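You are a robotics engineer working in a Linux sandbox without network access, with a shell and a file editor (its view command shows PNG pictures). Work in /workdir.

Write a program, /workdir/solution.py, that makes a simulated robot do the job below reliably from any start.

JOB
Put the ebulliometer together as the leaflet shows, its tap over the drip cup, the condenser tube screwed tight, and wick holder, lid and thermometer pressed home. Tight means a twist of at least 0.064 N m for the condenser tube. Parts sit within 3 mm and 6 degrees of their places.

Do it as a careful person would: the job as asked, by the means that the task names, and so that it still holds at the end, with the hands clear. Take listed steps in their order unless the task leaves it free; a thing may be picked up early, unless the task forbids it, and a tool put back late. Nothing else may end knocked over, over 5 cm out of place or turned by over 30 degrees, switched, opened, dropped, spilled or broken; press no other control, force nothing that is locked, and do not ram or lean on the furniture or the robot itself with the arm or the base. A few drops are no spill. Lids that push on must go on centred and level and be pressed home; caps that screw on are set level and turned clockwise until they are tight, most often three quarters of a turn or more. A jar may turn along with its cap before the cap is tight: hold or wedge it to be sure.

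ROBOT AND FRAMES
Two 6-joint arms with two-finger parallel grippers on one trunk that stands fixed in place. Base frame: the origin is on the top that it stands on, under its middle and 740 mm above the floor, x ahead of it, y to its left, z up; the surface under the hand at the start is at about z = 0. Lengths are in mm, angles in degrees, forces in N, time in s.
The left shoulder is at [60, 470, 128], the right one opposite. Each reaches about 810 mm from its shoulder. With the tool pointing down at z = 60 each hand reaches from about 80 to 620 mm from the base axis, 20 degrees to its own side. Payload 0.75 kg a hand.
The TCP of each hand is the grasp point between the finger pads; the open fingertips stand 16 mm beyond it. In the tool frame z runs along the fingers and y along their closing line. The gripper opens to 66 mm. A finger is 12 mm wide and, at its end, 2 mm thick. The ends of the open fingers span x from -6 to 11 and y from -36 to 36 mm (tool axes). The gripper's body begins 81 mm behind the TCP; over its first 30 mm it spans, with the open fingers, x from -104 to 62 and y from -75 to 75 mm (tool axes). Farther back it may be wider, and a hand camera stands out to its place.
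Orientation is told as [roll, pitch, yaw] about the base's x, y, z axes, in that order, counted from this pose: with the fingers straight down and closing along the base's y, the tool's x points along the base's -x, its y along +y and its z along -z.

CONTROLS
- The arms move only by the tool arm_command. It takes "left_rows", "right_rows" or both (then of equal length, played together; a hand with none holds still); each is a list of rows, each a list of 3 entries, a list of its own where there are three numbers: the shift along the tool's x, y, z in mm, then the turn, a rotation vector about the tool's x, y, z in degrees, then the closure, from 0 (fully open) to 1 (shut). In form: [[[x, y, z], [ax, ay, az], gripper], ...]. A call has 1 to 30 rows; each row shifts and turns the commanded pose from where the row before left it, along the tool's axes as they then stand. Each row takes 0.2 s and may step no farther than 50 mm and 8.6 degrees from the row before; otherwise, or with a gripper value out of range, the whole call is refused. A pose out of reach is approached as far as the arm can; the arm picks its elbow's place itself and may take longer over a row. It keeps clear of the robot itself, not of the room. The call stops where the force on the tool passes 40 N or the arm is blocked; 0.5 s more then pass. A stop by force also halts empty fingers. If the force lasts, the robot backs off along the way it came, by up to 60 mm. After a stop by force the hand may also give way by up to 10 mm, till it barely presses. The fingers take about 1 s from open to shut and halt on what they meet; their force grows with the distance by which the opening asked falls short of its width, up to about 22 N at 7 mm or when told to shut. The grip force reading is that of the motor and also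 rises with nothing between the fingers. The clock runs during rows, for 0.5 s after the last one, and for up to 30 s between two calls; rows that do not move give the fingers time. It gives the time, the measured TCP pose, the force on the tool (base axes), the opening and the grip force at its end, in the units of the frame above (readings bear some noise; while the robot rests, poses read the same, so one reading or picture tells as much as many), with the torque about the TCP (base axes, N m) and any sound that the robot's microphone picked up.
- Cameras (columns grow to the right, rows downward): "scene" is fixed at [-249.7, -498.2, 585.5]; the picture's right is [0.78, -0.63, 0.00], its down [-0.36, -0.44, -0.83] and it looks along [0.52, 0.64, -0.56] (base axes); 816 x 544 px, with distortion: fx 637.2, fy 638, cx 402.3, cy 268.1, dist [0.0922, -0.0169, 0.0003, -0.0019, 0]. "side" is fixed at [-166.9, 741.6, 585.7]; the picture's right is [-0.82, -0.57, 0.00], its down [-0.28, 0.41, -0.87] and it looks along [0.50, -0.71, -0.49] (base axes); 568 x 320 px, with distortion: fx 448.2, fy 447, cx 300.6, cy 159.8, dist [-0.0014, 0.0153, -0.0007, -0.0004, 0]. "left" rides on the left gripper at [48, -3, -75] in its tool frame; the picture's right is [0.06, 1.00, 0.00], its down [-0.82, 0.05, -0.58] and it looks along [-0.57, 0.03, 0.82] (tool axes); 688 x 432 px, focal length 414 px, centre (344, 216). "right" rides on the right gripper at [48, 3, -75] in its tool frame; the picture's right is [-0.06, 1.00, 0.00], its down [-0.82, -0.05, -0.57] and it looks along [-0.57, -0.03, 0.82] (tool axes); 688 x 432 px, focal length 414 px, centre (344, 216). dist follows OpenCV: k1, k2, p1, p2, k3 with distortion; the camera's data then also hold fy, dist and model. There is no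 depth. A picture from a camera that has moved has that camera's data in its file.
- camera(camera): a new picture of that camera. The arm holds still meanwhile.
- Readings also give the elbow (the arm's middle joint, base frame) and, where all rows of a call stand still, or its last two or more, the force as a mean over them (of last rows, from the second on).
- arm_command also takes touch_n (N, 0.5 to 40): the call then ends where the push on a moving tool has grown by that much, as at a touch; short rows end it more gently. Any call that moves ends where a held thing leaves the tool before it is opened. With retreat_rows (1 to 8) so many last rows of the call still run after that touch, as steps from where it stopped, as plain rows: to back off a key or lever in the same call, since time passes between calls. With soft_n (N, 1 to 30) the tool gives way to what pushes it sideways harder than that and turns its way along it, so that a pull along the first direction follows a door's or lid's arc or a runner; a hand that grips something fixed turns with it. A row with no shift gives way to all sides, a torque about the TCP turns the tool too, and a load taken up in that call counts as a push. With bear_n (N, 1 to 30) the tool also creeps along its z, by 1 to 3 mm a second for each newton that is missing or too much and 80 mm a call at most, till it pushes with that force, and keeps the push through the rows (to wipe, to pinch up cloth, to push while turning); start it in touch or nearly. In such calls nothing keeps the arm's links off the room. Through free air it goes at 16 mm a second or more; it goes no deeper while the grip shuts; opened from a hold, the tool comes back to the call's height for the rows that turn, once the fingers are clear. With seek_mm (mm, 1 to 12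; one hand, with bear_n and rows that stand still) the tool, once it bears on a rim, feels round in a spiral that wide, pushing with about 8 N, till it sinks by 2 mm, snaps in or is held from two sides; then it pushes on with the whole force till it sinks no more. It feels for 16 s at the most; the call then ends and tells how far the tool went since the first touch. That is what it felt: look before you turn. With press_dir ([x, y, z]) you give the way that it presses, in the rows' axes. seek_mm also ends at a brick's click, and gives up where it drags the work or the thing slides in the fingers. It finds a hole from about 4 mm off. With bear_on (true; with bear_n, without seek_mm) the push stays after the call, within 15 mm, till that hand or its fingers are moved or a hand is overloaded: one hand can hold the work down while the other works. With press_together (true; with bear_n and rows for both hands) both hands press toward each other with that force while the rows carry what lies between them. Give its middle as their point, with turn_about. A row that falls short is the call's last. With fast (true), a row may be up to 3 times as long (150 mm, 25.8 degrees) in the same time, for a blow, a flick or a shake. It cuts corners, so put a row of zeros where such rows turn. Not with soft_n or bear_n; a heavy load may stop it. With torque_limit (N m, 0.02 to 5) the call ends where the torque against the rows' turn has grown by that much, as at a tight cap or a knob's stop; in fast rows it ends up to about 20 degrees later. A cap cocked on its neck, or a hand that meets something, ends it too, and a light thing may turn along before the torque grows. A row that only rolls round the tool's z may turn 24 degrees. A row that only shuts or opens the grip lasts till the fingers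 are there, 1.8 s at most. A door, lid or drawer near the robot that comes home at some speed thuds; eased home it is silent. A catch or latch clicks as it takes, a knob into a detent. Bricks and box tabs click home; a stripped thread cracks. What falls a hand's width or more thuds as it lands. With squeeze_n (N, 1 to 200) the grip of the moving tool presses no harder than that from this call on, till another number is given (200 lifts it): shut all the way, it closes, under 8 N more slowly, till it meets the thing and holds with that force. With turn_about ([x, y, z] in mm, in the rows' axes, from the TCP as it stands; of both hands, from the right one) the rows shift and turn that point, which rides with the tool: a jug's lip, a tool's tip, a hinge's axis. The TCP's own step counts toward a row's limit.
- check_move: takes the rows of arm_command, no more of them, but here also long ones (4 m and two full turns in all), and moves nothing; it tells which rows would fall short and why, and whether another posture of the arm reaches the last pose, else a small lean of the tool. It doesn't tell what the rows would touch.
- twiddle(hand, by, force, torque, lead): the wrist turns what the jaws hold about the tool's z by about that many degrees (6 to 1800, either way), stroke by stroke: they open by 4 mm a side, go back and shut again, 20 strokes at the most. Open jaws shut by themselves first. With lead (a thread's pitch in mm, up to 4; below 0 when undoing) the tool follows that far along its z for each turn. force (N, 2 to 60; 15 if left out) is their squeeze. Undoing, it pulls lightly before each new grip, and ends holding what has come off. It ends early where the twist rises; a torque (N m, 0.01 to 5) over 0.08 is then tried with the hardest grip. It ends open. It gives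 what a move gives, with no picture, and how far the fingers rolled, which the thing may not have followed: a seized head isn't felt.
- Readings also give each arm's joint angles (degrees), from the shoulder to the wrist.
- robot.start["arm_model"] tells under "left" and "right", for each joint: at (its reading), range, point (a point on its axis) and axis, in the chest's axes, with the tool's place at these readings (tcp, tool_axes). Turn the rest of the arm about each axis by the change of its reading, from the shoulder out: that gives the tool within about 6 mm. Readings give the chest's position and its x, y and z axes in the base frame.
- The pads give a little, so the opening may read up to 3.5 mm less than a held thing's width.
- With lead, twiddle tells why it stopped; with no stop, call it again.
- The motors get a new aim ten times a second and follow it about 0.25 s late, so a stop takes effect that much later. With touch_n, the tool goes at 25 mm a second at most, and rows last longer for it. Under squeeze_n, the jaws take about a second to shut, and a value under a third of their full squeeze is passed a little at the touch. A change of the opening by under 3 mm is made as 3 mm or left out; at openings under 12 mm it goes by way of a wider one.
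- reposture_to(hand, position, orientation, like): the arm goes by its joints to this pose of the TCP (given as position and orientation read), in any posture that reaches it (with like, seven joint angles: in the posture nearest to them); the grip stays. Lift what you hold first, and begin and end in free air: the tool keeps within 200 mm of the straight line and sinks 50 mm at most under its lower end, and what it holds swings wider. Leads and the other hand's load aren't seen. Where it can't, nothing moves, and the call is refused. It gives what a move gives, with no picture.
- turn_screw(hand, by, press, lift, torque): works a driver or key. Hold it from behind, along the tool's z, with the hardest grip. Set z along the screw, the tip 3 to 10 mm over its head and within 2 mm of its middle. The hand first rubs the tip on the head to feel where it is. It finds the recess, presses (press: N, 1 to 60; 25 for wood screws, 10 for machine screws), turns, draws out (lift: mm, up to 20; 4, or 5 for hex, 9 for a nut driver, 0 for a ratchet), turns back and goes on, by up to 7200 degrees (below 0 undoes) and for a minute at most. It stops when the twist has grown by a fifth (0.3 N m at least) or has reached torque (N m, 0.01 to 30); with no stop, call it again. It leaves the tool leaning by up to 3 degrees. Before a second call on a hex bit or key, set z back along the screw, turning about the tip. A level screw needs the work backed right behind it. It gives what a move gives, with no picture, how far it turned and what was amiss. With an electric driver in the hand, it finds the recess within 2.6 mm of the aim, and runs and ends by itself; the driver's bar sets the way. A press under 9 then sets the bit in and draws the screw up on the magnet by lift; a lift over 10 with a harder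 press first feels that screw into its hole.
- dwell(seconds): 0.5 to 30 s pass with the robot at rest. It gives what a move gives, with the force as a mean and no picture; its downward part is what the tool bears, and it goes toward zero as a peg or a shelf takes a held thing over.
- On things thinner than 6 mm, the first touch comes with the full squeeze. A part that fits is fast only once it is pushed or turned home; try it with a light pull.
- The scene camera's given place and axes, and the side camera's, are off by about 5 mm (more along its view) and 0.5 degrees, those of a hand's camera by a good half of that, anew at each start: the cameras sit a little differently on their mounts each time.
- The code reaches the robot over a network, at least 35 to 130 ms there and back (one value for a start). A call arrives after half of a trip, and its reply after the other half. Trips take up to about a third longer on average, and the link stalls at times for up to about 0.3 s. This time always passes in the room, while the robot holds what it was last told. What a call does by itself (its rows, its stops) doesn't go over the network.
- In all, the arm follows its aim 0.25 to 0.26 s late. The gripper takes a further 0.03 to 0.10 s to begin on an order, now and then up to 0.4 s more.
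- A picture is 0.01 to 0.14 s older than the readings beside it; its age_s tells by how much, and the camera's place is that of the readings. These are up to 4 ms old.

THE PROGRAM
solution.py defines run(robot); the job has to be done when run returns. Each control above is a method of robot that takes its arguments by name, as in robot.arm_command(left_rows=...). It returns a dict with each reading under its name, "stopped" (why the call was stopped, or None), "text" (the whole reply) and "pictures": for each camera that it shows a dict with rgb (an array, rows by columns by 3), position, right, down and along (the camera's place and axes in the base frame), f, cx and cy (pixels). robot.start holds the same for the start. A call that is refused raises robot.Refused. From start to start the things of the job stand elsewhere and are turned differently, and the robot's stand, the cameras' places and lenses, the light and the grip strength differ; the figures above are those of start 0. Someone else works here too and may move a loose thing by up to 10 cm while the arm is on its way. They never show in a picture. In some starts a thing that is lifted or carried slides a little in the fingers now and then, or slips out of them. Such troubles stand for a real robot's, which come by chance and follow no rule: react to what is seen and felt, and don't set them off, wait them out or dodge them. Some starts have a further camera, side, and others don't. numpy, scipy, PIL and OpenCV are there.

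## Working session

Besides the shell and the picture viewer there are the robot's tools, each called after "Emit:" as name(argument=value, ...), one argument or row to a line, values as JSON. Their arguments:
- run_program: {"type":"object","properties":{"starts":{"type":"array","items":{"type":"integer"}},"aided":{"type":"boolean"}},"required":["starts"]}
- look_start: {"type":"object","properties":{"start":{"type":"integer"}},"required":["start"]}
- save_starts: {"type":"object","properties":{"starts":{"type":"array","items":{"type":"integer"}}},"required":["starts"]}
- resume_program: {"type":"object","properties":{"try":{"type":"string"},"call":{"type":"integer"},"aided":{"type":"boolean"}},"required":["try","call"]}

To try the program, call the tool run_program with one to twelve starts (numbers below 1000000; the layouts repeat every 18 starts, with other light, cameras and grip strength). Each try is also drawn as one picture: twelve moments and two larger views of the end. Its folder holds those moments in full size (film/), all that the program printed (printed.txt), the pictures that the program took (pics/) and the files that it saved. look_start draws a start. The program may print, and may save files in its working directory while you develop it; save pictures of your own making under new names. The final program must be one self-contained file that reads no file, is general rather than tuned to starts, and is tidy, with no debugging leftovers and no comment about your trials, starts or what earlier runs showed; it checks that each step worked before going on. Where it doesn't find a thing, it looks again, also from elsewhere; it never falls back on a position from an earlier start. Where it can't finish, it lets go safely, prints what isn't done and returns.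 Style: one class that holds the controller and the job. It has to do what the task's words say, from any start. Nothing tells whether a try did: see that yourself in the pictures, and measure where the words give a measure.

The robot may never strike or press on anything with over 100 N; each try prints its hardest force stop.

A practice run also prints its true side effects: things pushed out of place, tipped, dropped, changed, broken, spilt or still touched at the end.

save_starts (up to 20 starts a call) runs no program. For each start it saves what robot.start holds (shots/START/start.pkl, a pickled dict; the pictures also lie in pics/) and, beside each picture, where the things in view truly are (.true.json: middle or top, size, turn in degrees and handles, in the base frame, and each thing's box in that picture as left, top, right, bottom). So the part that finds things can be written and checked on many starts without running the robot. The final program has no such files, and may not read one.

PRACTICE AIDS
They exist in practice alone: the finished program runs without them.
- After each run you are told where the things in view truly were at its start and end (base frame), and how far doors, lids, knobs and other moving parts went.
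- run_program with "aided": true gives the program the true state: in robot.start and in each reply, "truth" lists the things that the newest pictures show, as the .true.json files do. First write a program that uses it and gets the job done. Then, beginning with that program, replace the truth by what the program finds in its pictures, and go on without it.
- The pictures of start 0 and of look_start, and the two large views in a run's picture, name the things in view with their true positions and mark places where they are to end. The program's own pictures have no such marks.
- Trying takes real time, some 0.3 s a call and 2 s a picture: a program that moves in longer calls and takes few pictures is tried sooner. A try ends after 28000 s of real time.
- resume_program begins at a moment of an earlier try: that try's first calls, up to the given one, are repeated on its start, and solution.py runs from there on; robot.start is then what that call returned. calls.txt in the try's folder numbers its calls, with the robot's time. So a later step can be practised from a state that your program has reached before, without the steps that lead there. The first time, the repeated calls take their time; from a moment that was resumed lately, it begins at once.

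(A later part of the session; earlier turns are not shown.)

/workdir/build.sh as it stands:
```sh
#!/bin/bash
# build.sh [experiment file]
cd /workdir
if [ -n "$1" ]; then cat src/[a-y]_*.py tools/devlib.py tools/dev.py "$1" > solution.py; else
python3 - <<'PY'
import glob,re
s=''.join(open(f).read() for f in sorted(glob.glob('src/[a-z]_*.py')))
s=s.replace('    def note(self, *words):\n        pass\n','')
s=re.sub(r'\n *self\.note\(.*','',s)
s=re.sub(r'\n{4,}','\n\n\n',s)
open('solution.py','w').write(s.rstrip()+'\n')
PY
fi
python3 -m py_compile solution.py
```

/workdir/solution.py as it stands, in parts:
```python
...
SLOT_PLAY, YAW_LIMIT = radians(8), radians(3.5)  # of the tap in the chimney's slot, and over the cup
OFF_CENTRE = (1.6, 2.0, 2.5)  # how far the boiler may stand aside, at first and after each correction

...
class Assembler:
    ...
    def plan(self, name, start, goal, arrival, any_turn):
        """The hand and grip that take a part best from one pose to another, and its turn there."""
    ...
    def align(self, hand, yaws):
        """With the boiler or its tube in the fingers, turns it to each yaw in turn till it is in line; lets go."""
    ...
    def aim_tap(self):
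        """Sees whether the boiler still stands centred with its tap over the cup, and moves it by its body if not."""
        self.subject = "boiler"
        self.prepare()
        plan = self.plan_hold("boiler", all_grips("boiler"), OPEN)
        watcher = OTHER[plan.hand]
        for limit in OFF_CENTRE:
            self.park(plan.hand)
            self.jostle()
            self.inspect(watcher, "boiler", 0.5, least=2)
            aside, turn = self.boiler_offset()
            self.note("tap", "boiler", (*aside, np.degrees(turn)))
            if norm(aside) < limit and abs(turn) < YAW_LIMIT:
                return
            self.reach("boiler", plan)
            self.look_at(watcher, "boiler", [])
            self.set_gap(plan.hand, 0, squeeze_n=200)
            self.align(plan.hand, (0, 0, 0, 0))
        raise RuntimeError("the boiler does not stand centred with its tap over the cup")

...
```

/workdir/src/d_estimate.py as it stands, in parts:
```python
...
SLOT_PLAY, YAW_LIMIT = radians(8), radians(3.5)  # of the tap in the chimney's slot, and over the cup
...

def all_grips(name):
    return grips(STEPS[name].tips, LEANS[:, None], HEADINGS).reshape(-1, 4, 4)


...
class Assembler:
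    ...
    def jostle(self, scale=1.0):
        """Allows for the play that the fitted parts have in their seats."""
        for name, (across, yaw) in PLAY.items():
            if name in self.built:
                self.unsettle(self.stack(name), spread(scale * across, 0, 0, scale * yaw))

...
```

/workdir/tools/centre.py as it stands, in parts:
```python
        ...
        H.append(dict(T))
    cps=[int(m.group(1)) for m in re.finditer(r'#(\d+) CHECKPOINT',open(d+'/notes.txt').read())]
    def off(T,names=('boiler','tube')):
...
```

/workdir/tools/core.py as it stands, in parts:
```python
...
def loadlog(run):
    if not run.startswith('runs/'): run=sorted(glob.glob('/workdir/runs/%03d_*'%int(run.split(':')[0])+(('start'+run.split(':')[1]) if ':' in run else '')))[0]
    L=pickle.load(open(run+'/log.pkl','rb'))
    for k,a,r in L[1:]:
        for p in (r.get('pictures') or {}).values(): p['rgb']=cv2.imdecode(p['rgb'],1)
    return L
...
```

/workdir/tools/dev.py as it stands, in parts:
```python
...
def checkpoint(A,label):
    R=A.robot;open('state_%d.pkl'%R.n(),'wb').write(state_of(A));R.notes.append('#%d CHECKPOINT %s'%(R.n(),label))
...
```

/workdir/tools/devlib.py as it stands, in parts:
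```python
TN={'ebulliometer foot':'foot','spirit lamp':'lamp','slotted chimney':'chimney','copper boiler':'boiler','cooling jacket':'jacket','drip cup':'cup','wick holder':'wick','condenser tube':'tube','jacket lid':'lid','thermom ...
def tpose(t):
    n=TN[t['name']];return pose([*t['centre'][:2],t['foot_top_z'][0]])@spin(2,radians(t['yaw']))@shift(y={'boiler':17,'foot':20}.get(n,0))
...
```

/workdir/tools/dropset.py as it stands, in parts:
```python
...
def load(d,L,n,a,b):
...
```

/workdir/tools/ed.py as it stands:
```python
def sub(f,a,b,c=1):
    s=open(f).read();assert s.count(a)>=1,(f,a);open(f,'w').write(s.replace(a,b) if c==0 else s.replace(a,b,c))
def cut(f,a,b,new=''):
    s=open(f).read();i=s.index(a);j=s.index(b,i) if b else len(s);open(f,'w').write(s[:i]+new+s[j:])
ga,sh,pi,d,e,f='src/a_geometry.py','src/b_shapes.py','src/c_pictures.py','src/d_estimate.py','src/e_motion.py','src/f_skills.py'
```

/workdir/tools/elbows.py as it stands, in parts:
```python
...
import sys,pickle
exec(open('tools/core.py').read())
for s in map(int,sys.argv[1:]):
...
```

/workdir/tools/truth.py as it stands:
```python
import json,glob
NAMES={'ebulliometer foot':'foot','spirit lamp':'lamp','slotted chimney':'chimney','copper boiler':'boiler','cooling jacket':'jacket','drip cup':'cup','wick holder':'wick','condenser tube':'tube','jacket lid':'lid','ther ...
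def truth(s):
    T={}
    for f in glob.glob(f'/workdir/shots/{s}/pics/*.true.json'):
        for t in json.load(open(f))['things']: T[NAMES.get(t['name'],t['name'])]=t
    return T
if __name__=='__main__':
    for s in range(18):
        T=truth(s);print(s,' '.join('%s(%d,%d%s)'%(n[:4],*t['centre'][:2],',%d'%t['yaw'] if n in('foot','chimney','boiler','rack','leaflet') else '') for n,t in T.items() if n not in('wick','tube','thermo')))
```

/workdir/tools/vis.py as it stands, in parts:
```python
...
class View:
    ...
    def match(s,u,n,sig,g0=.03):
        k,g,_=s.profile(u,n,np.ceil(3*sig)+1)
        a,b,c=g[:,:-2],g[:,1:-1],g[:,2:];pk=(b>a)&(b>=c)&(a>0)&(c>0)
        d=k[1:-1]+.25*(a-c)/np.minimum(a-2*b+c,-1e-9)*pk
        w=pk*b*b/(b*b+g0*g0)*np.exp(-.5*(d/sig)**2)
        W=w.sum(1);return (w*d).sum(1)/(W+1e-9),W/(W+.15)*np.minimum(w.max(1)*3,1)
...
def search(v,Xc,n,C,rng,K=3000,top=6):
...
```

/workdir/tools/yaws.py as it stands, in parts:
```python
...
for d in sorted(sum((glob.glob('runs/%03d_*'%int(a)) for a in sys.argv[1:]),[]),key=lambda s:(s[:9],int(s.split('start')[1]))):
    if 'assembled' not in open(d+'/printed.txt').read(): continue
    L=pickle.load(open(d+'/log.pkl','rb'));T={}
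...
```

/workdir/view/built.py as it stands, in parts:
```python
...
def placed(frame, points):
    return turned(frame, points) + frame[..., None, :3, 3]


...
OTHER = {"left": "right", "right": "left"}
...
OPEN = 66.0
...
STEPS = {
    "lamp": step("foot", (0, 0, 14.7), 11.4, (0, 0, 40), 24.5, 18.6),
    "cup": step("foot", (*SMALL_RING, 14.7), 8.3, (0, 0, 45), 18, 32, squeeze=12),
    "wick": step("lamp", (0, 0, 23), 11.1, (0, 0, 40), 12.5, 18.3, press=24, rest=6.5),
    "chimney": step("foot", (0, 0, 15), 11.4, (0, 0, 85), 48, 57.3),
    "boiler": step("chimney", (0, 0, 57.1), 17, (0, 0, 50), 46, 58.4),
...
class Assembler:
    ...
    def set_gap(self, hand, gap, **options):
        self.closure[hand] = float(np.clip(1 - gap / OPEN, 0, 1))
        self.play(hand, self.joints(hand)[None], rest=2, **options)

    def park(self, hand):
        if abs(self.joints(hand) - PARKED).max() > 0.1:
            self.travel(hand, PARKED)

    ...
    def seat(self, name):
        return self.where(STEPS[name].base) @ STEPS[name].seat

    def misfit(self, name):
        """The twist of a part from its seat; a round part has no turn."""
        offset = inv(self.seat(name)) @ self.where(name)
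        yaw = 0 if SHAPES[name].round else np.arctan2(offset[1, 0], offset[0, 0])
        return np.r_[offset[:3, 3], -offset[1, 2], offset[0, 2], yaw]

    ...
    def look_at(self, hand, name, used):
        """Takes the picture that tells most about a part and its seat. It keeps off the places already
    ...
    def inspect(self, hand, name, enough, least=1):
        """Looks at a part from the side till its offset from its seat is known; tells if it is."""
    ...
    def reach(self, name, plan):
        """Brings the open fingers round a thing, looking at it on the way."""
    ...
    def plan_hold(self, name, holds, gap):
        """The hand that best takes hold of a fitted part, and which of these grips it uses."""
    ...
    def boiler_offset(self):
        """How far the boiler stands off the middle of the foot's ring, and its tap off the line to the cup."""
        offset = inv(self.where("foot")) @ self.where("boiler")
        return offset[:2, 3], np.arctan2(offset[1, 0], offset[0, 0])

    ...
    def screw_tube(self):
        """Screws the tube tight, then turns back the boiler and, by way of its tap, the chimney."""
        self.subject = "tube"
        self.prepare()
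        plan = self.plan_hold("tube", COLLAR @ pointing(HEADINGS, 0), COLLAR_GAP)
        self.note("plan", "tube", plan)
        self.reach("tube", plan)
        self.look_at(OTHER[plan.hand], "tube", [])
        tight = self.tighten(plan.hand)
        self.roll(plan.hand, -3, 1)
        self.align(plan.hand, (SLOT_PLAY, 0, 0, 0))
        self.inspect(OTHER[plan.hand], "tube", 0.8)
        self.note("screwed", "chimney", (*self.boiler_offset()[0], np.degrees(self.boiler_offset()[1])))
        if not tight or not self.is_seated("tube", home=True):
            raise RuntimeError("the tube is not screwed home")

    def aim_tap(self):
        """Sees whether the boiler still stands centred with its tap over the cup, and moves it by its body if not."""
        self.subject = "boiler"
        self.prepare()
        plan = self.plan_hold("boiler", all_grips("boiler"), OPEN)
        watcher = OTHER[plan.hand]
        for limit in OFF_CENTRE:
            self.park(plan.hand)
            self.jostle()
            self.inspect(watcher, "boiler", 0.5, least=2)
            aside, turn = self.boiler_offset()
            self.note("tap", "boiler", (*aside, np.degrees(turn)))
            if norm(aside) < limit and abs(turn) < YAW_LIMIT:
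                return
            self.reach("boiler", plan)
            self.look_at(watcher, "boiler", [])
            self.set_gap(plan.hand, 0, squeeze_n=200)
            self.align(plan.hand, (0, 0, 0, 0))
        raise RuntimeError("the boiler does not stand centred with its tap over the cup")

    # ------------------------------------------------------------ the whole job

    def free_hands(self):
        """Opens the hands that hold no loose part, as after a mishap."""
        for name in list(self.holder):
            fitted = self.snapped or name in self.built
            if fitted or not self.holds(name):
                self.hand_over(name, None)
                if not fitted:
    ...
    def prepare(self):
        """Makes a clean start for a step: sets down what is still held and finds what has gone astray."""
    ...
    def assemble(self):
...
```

```bash
cd /workdir && python3 - <<'E'
exec(open('tools/ed.py').read())
sub(f,'''            self.align(plan.hand, (0, 0, 0, 0))
        raise''','''            self.align(plan.hand, [0] * 7)
        raise''')
sub(d,'OFF_CENTRE = (1.6, 2.0, 2.5)','OFF_CENTRE = (1.4, 1.8, 2.5)')
E
./build.sh && diff view/solution_033.py solution.py; awk 'length>120' solution.py | wc -l; grep -n "note(\|truth\|open(" solution.py; cp solution.py view/solution_036.py
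```

```text
633c633,634
< SLOT_PLAY, YAW_LIMIT = radians(7), radians(3.5)  # of the tap in the chimney's slot, and over the cup
---
> SLOT_PLAY, YAW_LIMIT = radians(8), radians(3.5)  # of the tap in the chimney's slot, and over the cup
> OFF_CENTRE = (1.4, 1.8, 2.5)  # how far the boiler may stand aside, at first and after each correction
1358a1360,1361
>             elbow = np.degrees(self.joints_for(hand, goal @ holds)[..., 2])
>             leaving += np.nan_to_num(55 - elbow).clip(0) / 2  # a stretched arm sets things down jerkily
1748c1751
<         """Sees whether the tap is still over the cup, and turns the boiler by its body if it is not."""
---
>         """Sees whether the boiler still stands centred with its tap over the cup, and moves it by its body if not."""
1753,1756c1756,1762
<         self.park(plan.hand)
<         self.jostle()
<         self.inspect(watcher, "boiler", 0.5, least=2)
<         if abs(self.boiler_offset()[1]) > YAW_LIMIT:
---
>         for limit in OFF_CENTRE:
>             self.park(plan.hand)
>             self.jostle()
>             self.inspect(watcher, "boiler", 0.5, least=2)
>             aside, turn = self.boiler_offset()
>             if norm(aside) < limit and abs(turn) < YAW_LIMIT:
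>                 return
1760,1762c1766,1767
<             self.align(plan.hand, (0, 0, 0, 0))
<         if abs(self.boiler_offset()[1]) > YAW_LIMIT:
<             raise RuntimeError("the tap is not over the middle of the cup")
---
>             self.align(plan.hand, [0] * 7)
>         raise RuntimeError("the boiler does not stand centred with its tap over the cup")
0
```

Emit:
run_program(
  starts=[306,307,308,309,310,311,312,313,314],
)

```text
start 306: the program ran to its end; ended at 863 s after 579 calls; force stops 0; side effects: none; picture: runs/036_start306/film.png
truly, at the start (base frame, mm): ebulliometer foot middle [296.0, 75.0, 13.0], turned -175.0 degrees; spirit lamp middle [57.0, 181.0, 17.0], turned 129.0 degrees; slotted chimney middle [184.0, 220.0, 38.0], turned 87.0 degrees; copper boiler middle [430.0, 406.0, 47.0], turned 84.0 degrees; cooling jacket middle [424.0, -185.0, 31.0], turned 99.0 degrees; drip cup middle [170.0, 126.0, 19.0], turned -131.0 degrees; wick holder middle [297.0, -74.0, 38.0], turned -87.0 degrees; condenser tube middle [300.0, -139.0, 74.0], turned -87.0 degrees; jacket lid middle [150.0, -221.0, 7.0], turned -138.0 degrees; thermometer middle [304.0, -204.0, 105.0], turned -87.0 degrees; thermometer holder middle [300.0, -139.0, 17.0], turned -87.0 degrees; ebulliometer leaflet middle [518.0, 74.0, 133.0], turned -87.0 degrees
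truly, at the end (base frame, mm): ebulliometer foot middle [296.0, 75.0, 13.0], turned -175.0 degrees; spirit lamp middle [299.0, 56.0, 32.0], turned -56.0 degrees; slotted chimney middle [298.0, 55.0, 53.0], turned -177.0 degrees; copper boiler middle [297.0, 72.0, 119.0], turned -175.0 degrees; cooling jacket middle [311.0, 57.0, 204.0], turned 68.0 degrees; drip cup middle [294.0, 116.0, 34.0], turned -115.0 degrees; wick holder middle [299.0, 56.0, 53.0], turned -24.0 degrees; condenser tube middle [311.0, 56.0, 199.0], turned 20.0 degrees; jacket lid middle [311.0, 57.0, 234.0], turned -38.0 degrees; thermometer middle [280.0, 53.0, 236.0], turned 35.0 degrees
The ebulliometer is assembled.

start 307: the program ran to its end; ended at 928 s after 605 calls; force stops 0; side effects: none; picture: runs/036_start307/film.png
truly, at the start (base frame, mm): ebulliometer foot middle [266.0, -19.0, 13.0], turned -29.0 degrees; spirit lamp middle [238.0, 314.0, 17.0], turned -177.0 degrees; slotted chimney middle [199.0, 225.0, 38.0], turned 56.0 degrees; copper boiler middle [352.0, 179.0, 47.0], turned -91.0 degrees; cooling jacket middle [101.0, -90.0, 31.0], turned -5.0 degrees; drip cup middle [443.0, 99.0, 19.0], turned -134.0 degrees; wick holder middle [377.0, -225.0, 38.0], turned -85.0 degrees; condenser tube middle [383.0, -289.0, 74.0], turned -85.0 degrees; jacket lid middle [426.0, -133.0, 7.0], turned -74.0 degrees; thermometer middle [389.0, -354.0, 105.0], turned -85.0 degrees; thermometer holder middle [383.0, -289.0, 17.0], turned -85.0 degrees; ebulliometer leaflet middle [598.0, 13.0, 133.0], turned -94.0 degrees
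truly, at the end (base frame, mm): ebulliometer foot middle [266.0, -19.0, 13.0], turned -29.0 degrees; spirit lamp middle [276.0, -3.0, 32.0], turned -82.0 degrees; slotted chimney middle [277.0, -2.0, 53.0], turned -30.0 degrees; copper boiler middle [269.0, -17.0, 119.0], turned -29.0 degrees; cooling jacket middle [266.0, 5.0, 204.0], turned 43.0 degrees; drip cup middle [245.0, -55.0, 34.0], turned -160.0 degrees; wick holder middle [276.0, -3.0, 53.0], turned -29.0 degrees; condenser tube middle [265.0, 5.0, 199.0], turned 76.0 degrees; jacket lid middle [266.0, 5.0, 234.0], turned -104.0 degrees; thermometer middle [293.0, -11.0, 236.0], turned 61.0 degrees; thermometer holder middle [382.0, -290.0, 17.0], turned -84.0 degrees
Trying again: the jacket does not show where it was.
The ebulliometer is assembled.

start 308: the program ran to its end; ended at 921 s after 589 calls; force stops 0; side effects: none; picture: runs/036_start308/film.png
truly, at the start (base frame, mm): ebulliometer foot middle [268.0, 20.0, 13.0], turned 107.0 degrees; spirit lamp middle [69.0, 301.0, 17.0], turned 177.0 degrees; slotted chimney middle [421.0, 173.0, 38.0], turned -158.0 degrees; copper boiler middle [287.0, 284.0, 47.0], turned 26.0 degrees; cooling jacket middle [360.0, -239.0, 31.0], turned 179.0 degrees; drip cup middle [54.0, 71.0, 19.0], turned -73.0 degrees; wick holder middle [269.0, -177.0, 38.0], turned -80.0 degrees; condenser tube middle [280.0, -241.0, 74.0], turned -80.0 degrees; jacket lid middle [59.0, -190.0, 7.0], turned -15.0 degrees; thermometer middle [292.0, -305.0, 105.0], turned -80.0 degrees; thermometer holder middle [280.0, -241.0, 17.0], turned -80.0 degrees; ebulliometer leaflet middle [584.0, -80.0, 133.0], turned -91.0 degrees
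truly, at the end (base frame, mm): ebulliometer foot middle [268.0, 20.0, 13.0], turned 107.0 degrees; spirit lamp middle [248.0, 15.0, 32.0], turned 8.0 degrees; slotted chimney middle [249.0, 13.0, 53.0], turned 107.0 degrees; copper boiler middle [266.0, 18.0, 119.0], turned 107.0 degrees; cooling jacket middle [253.0, 1.0, 204.0], turned -69.0 degrees; drip cup middle [309.0, 30.0, 34.0], turned -14.0 degrees; condenser tube middle [253.0, 1.0, 199.0], turned 62.0 degrees; jacket lid middle [253.0, 1.0, 234.0], turned -128.0 degrees; thermometer middle [244.0, 31.0, 236.0], turned 47.0 degrees; thermometer holder middle [280.0, -243.0, 17.0], turned -80.0 degrees
The ebulliometer is assembled.

start 309: the program ran to its end; ended at 890 s after 577 calls; force stops 0; side effects: none; picture: runs/036_start309/film.png
truly, at the start (base frame, mm): ebulliometer foot middle [86.0, -221.0, 13.0], turned 31.0 degrees; spirit lamp middle [399.0, 134.0, 17.0], turned 35.0 degrees; slotted chimney middle [267.0, 260.0, 38.0], turned -65.0 degrees; copper boiler middle [284.0, 170.0, 47.0], turned 87.0 degrees; cooling jacket middle [398.0, -199.0, 31.0], turned 82.0 degrees; drip cup middle [39.0, 80.0, 19.0], turned 114.0 degrees; wick holder middle [289.0, -172.0, 38.0], turned -94.0 degrees; condenser tube middle [285.0, -237.0, 74.0], turned -94.0 degrees; jacket lid middle [199.0, -60.0, 7.0], turned 53.0 degrees; thermometer middle [281.0, -302.0, 105.0], turned -94.0 degrees; thermometer holder middle [285.0, -237.0, 17.0], turned -94.0 degrees
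truly, at the end (base frame, mm): ebulliometer foot middle [86.0, -221.0, 13.0], turned 31.0 degrees; spirit lamp middle [76.0, -203.0, 32.0], turned 16.0 degrees; slotted chimney middle [76.0, -202.0, 53.0], turned 31.0 degrees; copper boiler middle [85.0, -218.0, 119.0], turned 31.0 degrees; cooling jacket middle [65.0, -210.0, 204.0], turned 138.0 degrees; drip cup middle [108.0, -257.0, 34.0], turned -75.0 degrees; wick holder middle [76.0, -203.0, 53.0], turned 123.0 degrees; condenser tube middle [65.0, -210.0, 199.0], turned 94.0 degrees; jacket lid middle [65.0, -210.0, 234.0], turned 65.0 degrees; thermometer middle [93.0, -193.0, 236.0], turned -60.0 degrees; thermometer holder middle [285.0, -239.0, 17.0], turned -94.0 degrees
The ebulliometer is assembled.

start 310: the program ran to its end; ended at 891 s after 601 calls; force stops 0; side effects: none; picture: runs/036_start310/film.png
truly, at the start (base frame, mm): ebulliometer foot middle [298.0, 221.0, 13.0], turned -21.0 degrees; spirit lamp middle [286.0, 70.0, 17.0], turned -8.0 degrees; slotted chimney middle [107.0, 147.0, 38.0], turned 40.0 degrees; copper boiler middle [305.0, 504.0, 47.0], turned 62.0 degrees; cooling jacket middle [48.0, 229.0, 31.0], turned -158.0 degrees; drip cup middle [323.0, 589.0, 19.0], turned -8.0 degrees; wick holder middle [305.0, -87.0, 38.0], turned -80.0 degrees; condenser tube middle [317.0, -151.0, 74.0], turned -80.0 degrees; jacket lid middle [494.0, -184.0, 7.0], turned -27.0 degrees; thermometer middle [328.0, -215.0, 105.0], turned -80.0 degrees; ebulliometer leaflet middle [532.0, 300.0, 133.0], turned -88.0 degrees; thermometer holder middle [317.0, -151.0, 17.0], turned -80.0 degrees
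truly, at the end (base frame, mm): ebulliometer foot middle [298.0, 221.0, 13.0], turned -21.0 degrees; spirit lamp middle [305.0, 238.0, 32.0], turned -161.0 degrees; slotted chimney middle [306.0, 239.0, 53.0], turned -24.0 degrees; copper boiler middle [299.0, 223.0, 119.0], turned -22.0 degrees; cooling jacket middle [293.0, 244.0, 204.0], turned -36.0 degrees; drip cup middle [284.0, 182.0, 34.0], turned 117.0 degrees; condenser tube middle [293.0, 244.0, 199.0], turned -126.0 degrees; jacket lid middle [293.0, 244.0, 234.0], turned 113.0 degrees; thermometer middle [323.0, 232.0, 236.0], turned -112.0 degrees; ebulliometer leaflet middle [532.0, 300.0, 133.0], turned -88.0 degrees
The ebulliometer is assembled.

start 311: the program ran to its end; ended at 905 s after 565 calls; force stops 0; side effects: none; picture: runs/036_start311/film.png
truly, at the start (base frame, mm): ebulliometer foot middle [201.0, 195.0, 13.0], turned -144.0 degrees; spirit lamp middle [162.0, -1.0, 17.0], turned -122.0 degrees; slotted chimney middle [382.0, 187.0, 38.0], turned -94.0 degrees; copper boiler middle [366.0, 303.0, 47.0], turned -90.0 degrees; cooling jacket middle [386.0, 43.0, 31.0], turned 161.0 degrees; drip cup middle [279.0, 340.0, 19.0], turned 14.0 degrees; wick holder middle [355.0, -49.0, 38.0], turned -108.0 degrees; condenser tube middle [335.0, -110.0, 74.0], turned -108.0 degrees; jacket lid middle [159.0, -236.0, 7.0], turned 103.0 degrees; thermometer middle [315.0, -172.0, 105.0], turned -108.0 degrees; thermometer holder middle [335.0, -110.0, 17.0], turned -108.0 degrees; ebulliometer leaflet middle [598.0, 204.0, 133.0], turned -92.0 degrees
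truly, at the end (base frame, mm): ebulliometer foot middle [201.0, 195.0, 13.0], turned -144.0 degrees; spirit lamp middle [211.0, 177.0, 32.0], turned 34.0 degrees; slotted chimney middle [212.0, 177.0, 53.0], turned -149.0 degrees; copper boiler middle [202.0, 193.0, 119.0], turned -145.0 degrees; cooling jacket middle [223.0, 185.0, 204.0], turned -138.0 degrees; drip cup middle [176.0, 227.0, 34.0], turned 7.0 degrees; wick holder middle [211.0, 177.0, 53.0], turned -159.0 degrees; condenser tube middle [223.0, 186.0, 199.0], turned -130.0 degrees; jacket lid middle [223.0, 185.0, 234.0], turned 73.0 degrees; thermometer middle [197.0, 168.0, 236.0], turned -160.0 degrees
The ebulliometer is assembled.

start 312: the program ran to its end; ended at 902 s after 601 calls; force stops 0; side effects: none; picture: runs/036_start312/film.png
truly, at the start (base frame, mm): ebulliometer foot middle [295.0, 37.0, 13.0], turned -137.0 degrees; spirit lamp middle [423.0, 199.0, 17.0], turned 101.0 degrees; slotted chimney middle [246.0, 241.0, 38.0], turned -15.0 degrees; copper boiler middle [255.0, 372.0, 47.0], turned 102.0 degrees; cooling jacket middle [81.0, -23.0, 31.0], turned -88.0 degrees; drip cup middle [136.0, 275.0, 19.0], turned -112.0 degrees; wick holder middle [280.0, -117.0, 38.0], turned -104.0 degrees; condenser tube middle [264.0, -180.0, 74.0], turned -104.0 degrees; jacket lid middle [461.0, -220.0, 7.0], turned 84.0 degrees; thermometer middle [248.0, -243.0, 105.0], turned -104.0 degrees; thermometer holder middle [264.0, -180.0, 17.0], turned -104.0 degrees; ebulliometer leaflet middle [619.0, 125.0, 133.0], turned -82.0 degrees
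truly, at the end (base frame, mm): ebulliometer foot middle [295.0, 37.0, 13.0], turned -137.0 degrees; spirit lamp middle [310.0, 24.0, 32.0], turned 20.0 degrees; slotted chimney middle [310.0, 23.0, 53.0], turned -137.0 degrees; copper boiler middle [297.0, 35.0, 119.0], turned -138.0 degrees; cooling jacket middle [319.0, 32.0, 204.0], turned -150.0 degrees; drip cup middle [267.0, 67.0, 34.0], turned -167.0 degrees; wick holder middle [310.0, 24.0, 53.0], turned 44.0 degrees; condenser tube middle [318.0, 31.0, 199.0], turned -48.0 degrees; jacket lid middle [319.0, 32.0, 234.0], turned 74.0 degrees; thermometer middle [294.0, 11.0, 236.0], turned 163.0 degrees
The ebulliometer is assembled.

start 313: the program ran to its end; ended at 922 s after 588 calls; force stops 0; side effects: none; picture: runs/036_start313/film.png
truly, at the start (base frame, mm): ebulliometer foot middle [291.0, -119.0, 13.0], turned 55.0 degrees; spirit lamp middle [258.0, 271.0, 17.0], turned 46.0 degrees; slotted chimney middle [111.0, 23.0, 38.0], turned 50.0 degrees; copper boiler middle [274.0, 51.0, 47.0], turned 5.0 degrees; cooling jacket middle [97.0, -179.0, 31.0], turned 28.0 degrees; drip cup middle [354.0, 120.0, 19.0], turned -27.0 degrees; wick holder middle [390.0, -298.0, 38.0], turned -86.0 degrees; condenser tube middle [394.0, -363.0, 74.0], turned -86.0 degrees; jacket lid middle [73.0, -106.0, 7.0], turned 126.0 degrees; thermometer middle [399.0, -428.0, 105.0], turned -86.0 degrees; thermometer holder middle [394.0, -363.0, 17.0], turned -86.0 degrees
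truly, at the end (base frame, mm): ebulliometer foot middle [291.0, -119.0, 13.0], turned 55.0 degrees; spirit lamp middle [276.0, -108.0, 32.0], turned -70.0 degrees; slotted chimney middle [275.0, -106.0, 53.0], turned 53.0 degrees; copper boiler middle [289.0, -117.0, 119.0], turned 56.0 degrees; cooling jacket middle [268.0, -117.0, 204.0], turned -109.0 degrees; drip cup middle [326.0, -143.0, 34.0], turned 28.0 degrees; condenser tube middle [268.0, -118.0, 199.0], turned 86.0 degrees; jacket lid middle [268.0, -117.0, 234.0], turned 3.0 degrees; thermometer middle [287.0, -92.0, 236.0], turned 69.0 degrees; thermometer holder middle [393.0, -364.0, 17.0], turned -85.0 degrees
Trying again: the fingers do not hold the boiler.
The ebulliometer is assembled.

start 314: the program ran to its end; ended at 865 s after 586 calls; force stops 0; side effects: none; picture: runs/036_start314/film.png
truly, at the start (base frame, mm): ebulliometer foot middle [208.0, -5.0, 13.0], turned -133.0 degrees; spirit lamp middle [394.0, 98.0, 17.0], turned 54.0 degrees; slotted chimney middle [83.0, 255.0, 38.0], turned -33.0 degrees; copper boiler middle [372.0, 250.0, 47.0], turned -84.0 degrees; cooling jacket middle [38.0, -261.0, 31.0], turned 50.0 degrees; drip cup middle [230.0, 344.0, 19.0], turned -46.0 degrees; wick holder middle [357.0, -116.0, 38.0], turned -71.0 degrees; condenser tube middle [379.0, -177.0, 74.0], turned -71.0 degrees; jacket lid middle [261.0, -240.0, 7.0], turned 69.0 degrees; thermometer middle [400.0, -239.0, 105.0], turned -71.0 degrees; thermometer holder middle [379.0, -177.0, 17.0], turned -71.0 degrees; ebulliometer leaflet middle [572.0, 0.0, 133.0], turned -83.0 degrees
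truly, at the end (base frame, mm): ebulliometer foot middle [208.0, -5.0, 13.0], turned -133.0 degrees; spirit lamp middle [223.0, -17.0, 32.0], turned -16.0 degrees; slotted chimney middle [222.0, -19.0, 53.0], turned -135.0 degrees; copper boiler middle [211.0, -6.0, 119.0], turned -135.0 degrees; cooling jacket middle [232.0, -8.0, 204.0], turned -70.0 degrees; drip cup middle [179.0, 25.0, 34.0], turned -138.0 degrees; wick holder middle [223.0, -17.0, 53.0], turned 68.0 degrees; condenser tube middle [232.0, -9.0, 199.0], turned 47.0 degrees; jacket lid middle [232.0, -8.0, 234.0], turned -178.0 degrees; thermometer middle [210.0, -31.0, 236.0], turned 79.0 degrees
The ebulliometer is assembled.
```

```bash
cd /workdir && cat > tools/yawtrace.py <<'E'
# yawtrace.py batch : true yaw of chimney/boiler against the foot at each note of the turning back and at each later checkpoint
import sys,pickle,glob,re
exec(open('tools/core.py').read())
for d in sorted(sum((glob.glob('runs/%03d_*'%int(a)) for a in sys.argv[1:]),[]),key=lambda s:(s[:9],int(s.split('start')[1]))):
    if 'assembled' not in open(d+'/printed.txt').read(): continue
    L=pickle.load(open(d+'/log.pkl','rb'));T={};H=[]
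    for k,x,r in L:
        for t in r.get('truth') or []:
            if t['name'] in TN: T[TN[t['name']]]=t
        H.append(dict(T))
    out=[]
    for line in open(d+'/notes.txt'):
        m=re.match(r'#(\d+) (?:\d+s )?(back|screwed|tap|CHECKPOINT .*boiler)',line)
        if m:
            T=H[min(int(m.group(1)),len(H)-1)];y=[(T[k]['yaw']-T['foot']['yaw']+180)%360-180 for k in('chimney','boiler')]
            F=re.search(r'F\[ *(\S+) +(\S+) +(\S+) *\]',line)
            out.append('%s%d/%d'%(m.group(2)[0],*y)+('(%.0f)'%float(F.group(3)) if F else ''))
    print(d[5:].replace('start',''),' '.join(out))
E
timeout 550 python3 tools/yawtrace.py 35 23
```

```text
023_66 C0/-2 C-1/-2 b-6/-14(1) b0/6(1) b-1/0(1) b-1/-1(-2) s-1/-1 C-1/-1 C-1/-1 C-1/0 C-1/0 t-1/0 C-1/0
023_78 C0/0 C0/0 b-7/-14(1) b3/5(7) b1/2(8) b-2/-1(0) s-2/-2 C-2/-2 C-3/-2 C-3/-2 C-3/-2 t-3/-2 C-3/-2
023_79 C0/-3 C-1/-3 b-6/-14(3) b-1/6(-1) b-1/2(-2) b-2/1(-3) s-2/1 C-2/1 C-2/1 C-2/1 C-1/1 t-1/1 C-1/1
023_80 C0/0 C-1/0 b-7/-14(0) b-1/4(6) b-2/1(7) b-3/0(7) s-4/0 C-4/0 C-3/0 C-3/0 C-3/0 t-3/0 C-3/0
023_81 C-1/0 C0/1 b-6/-14(1) b3/5(0) b0/-1(0) b0/-1(5) s0/-1 C0/-1 C0/-1 C0/-1 C0/-1 t0/-1 C0/-1
023_82 C1/1 C1/1 b-6/-14(5) b-2/5(-2) b-2/0(-2) b-3/0(-1) s-3/0 C-3/0 C-3/0 C-2/0 C-2/0 t-2/0 C-2/0
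023_83 C3/9 C3/9 b-6/-13(1) b0/6(-1) b0/0(0) b0/0(1) s0/-1 C0/-1 C0/-1 C1/-1 C0/-1 t0/-1 C0/-1
023_84 C-1/0 C-1/-1 b-7/-15(-0) b-2/5(-0) b-2/0(-0) s-2/0 C-2/0 C-2/0 C-2/-1 C-3/-1 t-3/-1 C-3/-1
023_85 C0/1 C0/1 b-6/-13(4) b-1/7(-0) b-1/0(-1) s-1/0 C-1/0 C-1/0 C-1/0 C-1/0 t-1/0 C-1/0
023_86 C1/0 C1/0 b-6/-14(1) b-2/6(0) b-2/1(-1) s-1/1 C-1/1 C-1/1 C-1/1 C-1/1 t-1/1 C-1/1
023_87 C-6/-6 C-6/-6 b-7/-14(-1) b1/5(3) b1/2(2) b1/0(-0) s1/0 C1/0 C1/0 C1/0 C1/0 t1/0 C1/0
023_89 C-1/0 C-1/0 b-6/-14(1) b-2/6(6) b-3/1(-1) b-4/0(2) s-3/0 C-3/0 C-3/0 C-3/0 C-4/-1 t-4/-1 C-4/-1
035_218 C1/1 C1/1 b-5/-11(-1) b1/9(-1) b1/2(1) b1/2(1) s1/2 C1/2 C1/2 C1/2 C1/2 t1/2 b1/2(2) b1/2(-4) b1/2(-4) b1/1(-4) t1/1 C1/1
035_219 C0/1 C0/1 b-7/-15(0) b0/5(0) b0/0(0) s0/0 C0/0 C-1/-1 C-1/-1 C-1/-1 t-1/-1 b-1/-1(2) t-1/-1 C-1/-1
035_220 C0/-1 C0/-1 b-7/-15(2) b-3/4(0) b-3/-1(-0) b-3/-1(0) s-3/-1 C-3/-1 C-2/-1 C-2/-1 C-2/-1 t-2/-1 b-2/-1(2) t-2/-1 C-2/-1
035_221 C0/1 C0/1 b-6/-13(-0) b2/7(0) b2/1(-0) s2/1 C2/1 C1/0 C1/0 C1/0 t1/0 b1/0(-1) b1/0(0) b1/0(0) b1/0(-0) t1/1 C1/1
035_222 C1/2 C1/2 b-7/-14(-5) b-1/5(3) b-1/0(-5) b-2/0(-4) s-2/0 C-2/0 C-2/0 C-2/0 C-2/-1 t-2/-1 b-2/-1(2) t-2/0 C-2/0
035_223 C0/-1 C-1/-1 b-7/-14(2) b-1/5(-2) b-1/1(-1) s-1/1 C-1/1 C-1/1 C-1/1 C-1/1 t-1/1 b-1/1(-1) b-1/1(-1) t-1/0 C-1/0
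035_225 C1/0 C1/0 b-7/-15(0) b-2/4(3) b-2/0(4) b-2/0(5) s-2/0 C-2/0 C-2/1 C-2/1 C-2/0 t-2/0 b-2/1(2) b-2/0(3) b-2/0(3) t-2/0 C-2/0
035_228 C1/0 C1/0 b-7/-15(-0) b1/5(1) b0/1(2) b0/-1(0) s0/-1 C0/-1 C1/0 C1/0 C0/-1 t0/-1 b0/-1(2) b0/-2(1) b1/0(-2) b1/1(-3) t1/1 C1/1
035_230 C-2/-3 C-2/-3 b-6/-13(2) b0/7(1) b0/1(-0) b0/1(0) s-1/0 C-1/0 C-1/1 C-1/1 C0/1 t0/1 b0/2(1) b0/0(1) b-1/-1(1) t0/-1 b0/-1(1) b0/-1(0) b0/-1(-3) b0/-1(-3) t0/-1 b0/-1(-1) b-1/-1(0) b-1/-1(0) b0/2(1) t-1/0 C-1/0
035_231 C0/0 C0/0 b-7/-15(7) b-1/4(3) b-2/1(4) s-2/1 C-2/1 C-2/1 C-2/1 C-2/1 t-2/1 b-2/1(-1) b-2/0(1) t-2/0 C-2/0
035_237 C0/1 C0/1 b-7/-15(0) b-2/4(-1) b-2/0(-0) s-2/-1 C-2/-1 C-2/-1 C-2/-1 C-2/-1 t-2/-1 b-2/-1(2) t-2/-1 C-2/-1
035_255 C0/1 C-1/1 b-7/-15(0) b-1/4(-1) b-1/0(-1) s-2/0 C-2/0 C-2/-1 C-2/-1 C-2/-1 t-2/-1 b-2/-1(2) t-2/-1 C-2/-1
```

```bash
cd /workdir && python3 - <<'E'
exec(open('tools/ed.py').read())
cut(f,'    def aim_tap(self):','    # ------------------------------------------------------------ the whole job','''    def aim_tap(self):
        """Sees whether the boiler still stands centred, with its tap and the chimney's slot toward the cup,
        and puts that right by the boiler's body if not."""
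        self.subject = "boiler"
        self.prepare()
        plan = self.plan_hold("boiler", all_grips("boiler"), OPEN)
        watcher = OTHER[plan.hand]
        for slack in (1, 1.25, 1.5):
            self.park(plan.hand)
            self.jostle()
            self.inspect(watcher, "boiler", 0.5, least=2)
            (aside, tap), slot = self.boiler_offset(), self.misfit("chimney")[5]
            self.note("tap", "boiler", (*aside, np.degrees(tap), np.degrees(slot)))
            if max(norm(aside) / OFF_CENTRE, abs(tap) / OFF_LINE, abs(slot) / OFF_LINE) < slack:
                return
            self.reach("boiler", plan)
            self.look_at(watcher, "boiler", [])
            self.set_gap(plan.hand, 0, squeeze_n=200)
            against_slot = [-np.sign(slot) * SLOT_PLAY] * 2 if abs(slot) > OFF_LINE else []
            self.align(plan.hand, against_slot + [0] * 7)
        raise RuntimeError("the boiler does not stand centred with its tap over the cup")

''')
sub(f,'self.align(plan.hand, (SLOT_PLAY, 0, 0, 0))','self.align(plan.hand, [SLOT_PLAY] * 2 + [0] * 3)')
cut(d,'SLOT_PLAY, YAW_LIMIT =','\n\ndef all_grips','''SLOT_PLAY = radians(7)  # of the tap in the chimney's slot, either way
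OFF_CENTRE, OFF_LINE = 1.4, radians(3.5)  # beyond these, boiler and chimney are put right
''')
E
grep -n "YAW_LIMIT" src/*.py
cat > exp/centre.py <<'E'
def experiment(A,R):
    s=A.survey
    def survey(): s();R.notes.clear();A.drawing=2;checkpoint(A,'survey')
    n=A.note
    def true_offset():
        T=R.truth;F=tpose(T['foot']);B=tpose(T['boiler'])
        return np.mean([placed(inv(F),(tpose(T[k])[:3,3]-(B[:3,:3]@STEPS[k].seat[:3,3] if k!='boiler' else 0))[None])[0,:2] for k in('boiler','tube','thermometer')],0)
    def yaws(): return [(R.truth[k]['yaw']-R.truth['foot']['yaw']+180)%360-180 for k in('boiler','chimney')]
    def note(what,name,x=None):
        if what=='tap': print('est %.1f tap %.1f slot %.1f | true %.1f %.0f %.0f'%(norm(x[:2]),x[2],x[3],norm(true_offset()),*yaws()))
        if what=='screwed': print('screwed: %.0f %.0f'%tuple(yaws()))
        n(what,name,x)
    aim,todo=A.aim_tap,[1]
    def aim_tap():
        if todo:
            todo.clear();A.subject='boiler';sign=1 if int(R.start['left_position'][0]*10)%2 else -1
            plan=A.plan_hold('boiler',all_grips('boiler'),OPEN);print('forced: turn',13*sign)
            A.reach('boiler',plan);A.look_at(OTHER[plan.hand],'boiler',[]);A.set_gap(plan.hand,0,squeeze_n=200);A.align(plan.hand,[radians(13*sign)]*2+[0,0])
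        aim()
    A.survey,A.note,A.aim_tap=survey,note,aim_tap;A.assemble()
E
./build.sh exp/centre.py && echo built
```

```text
built
```

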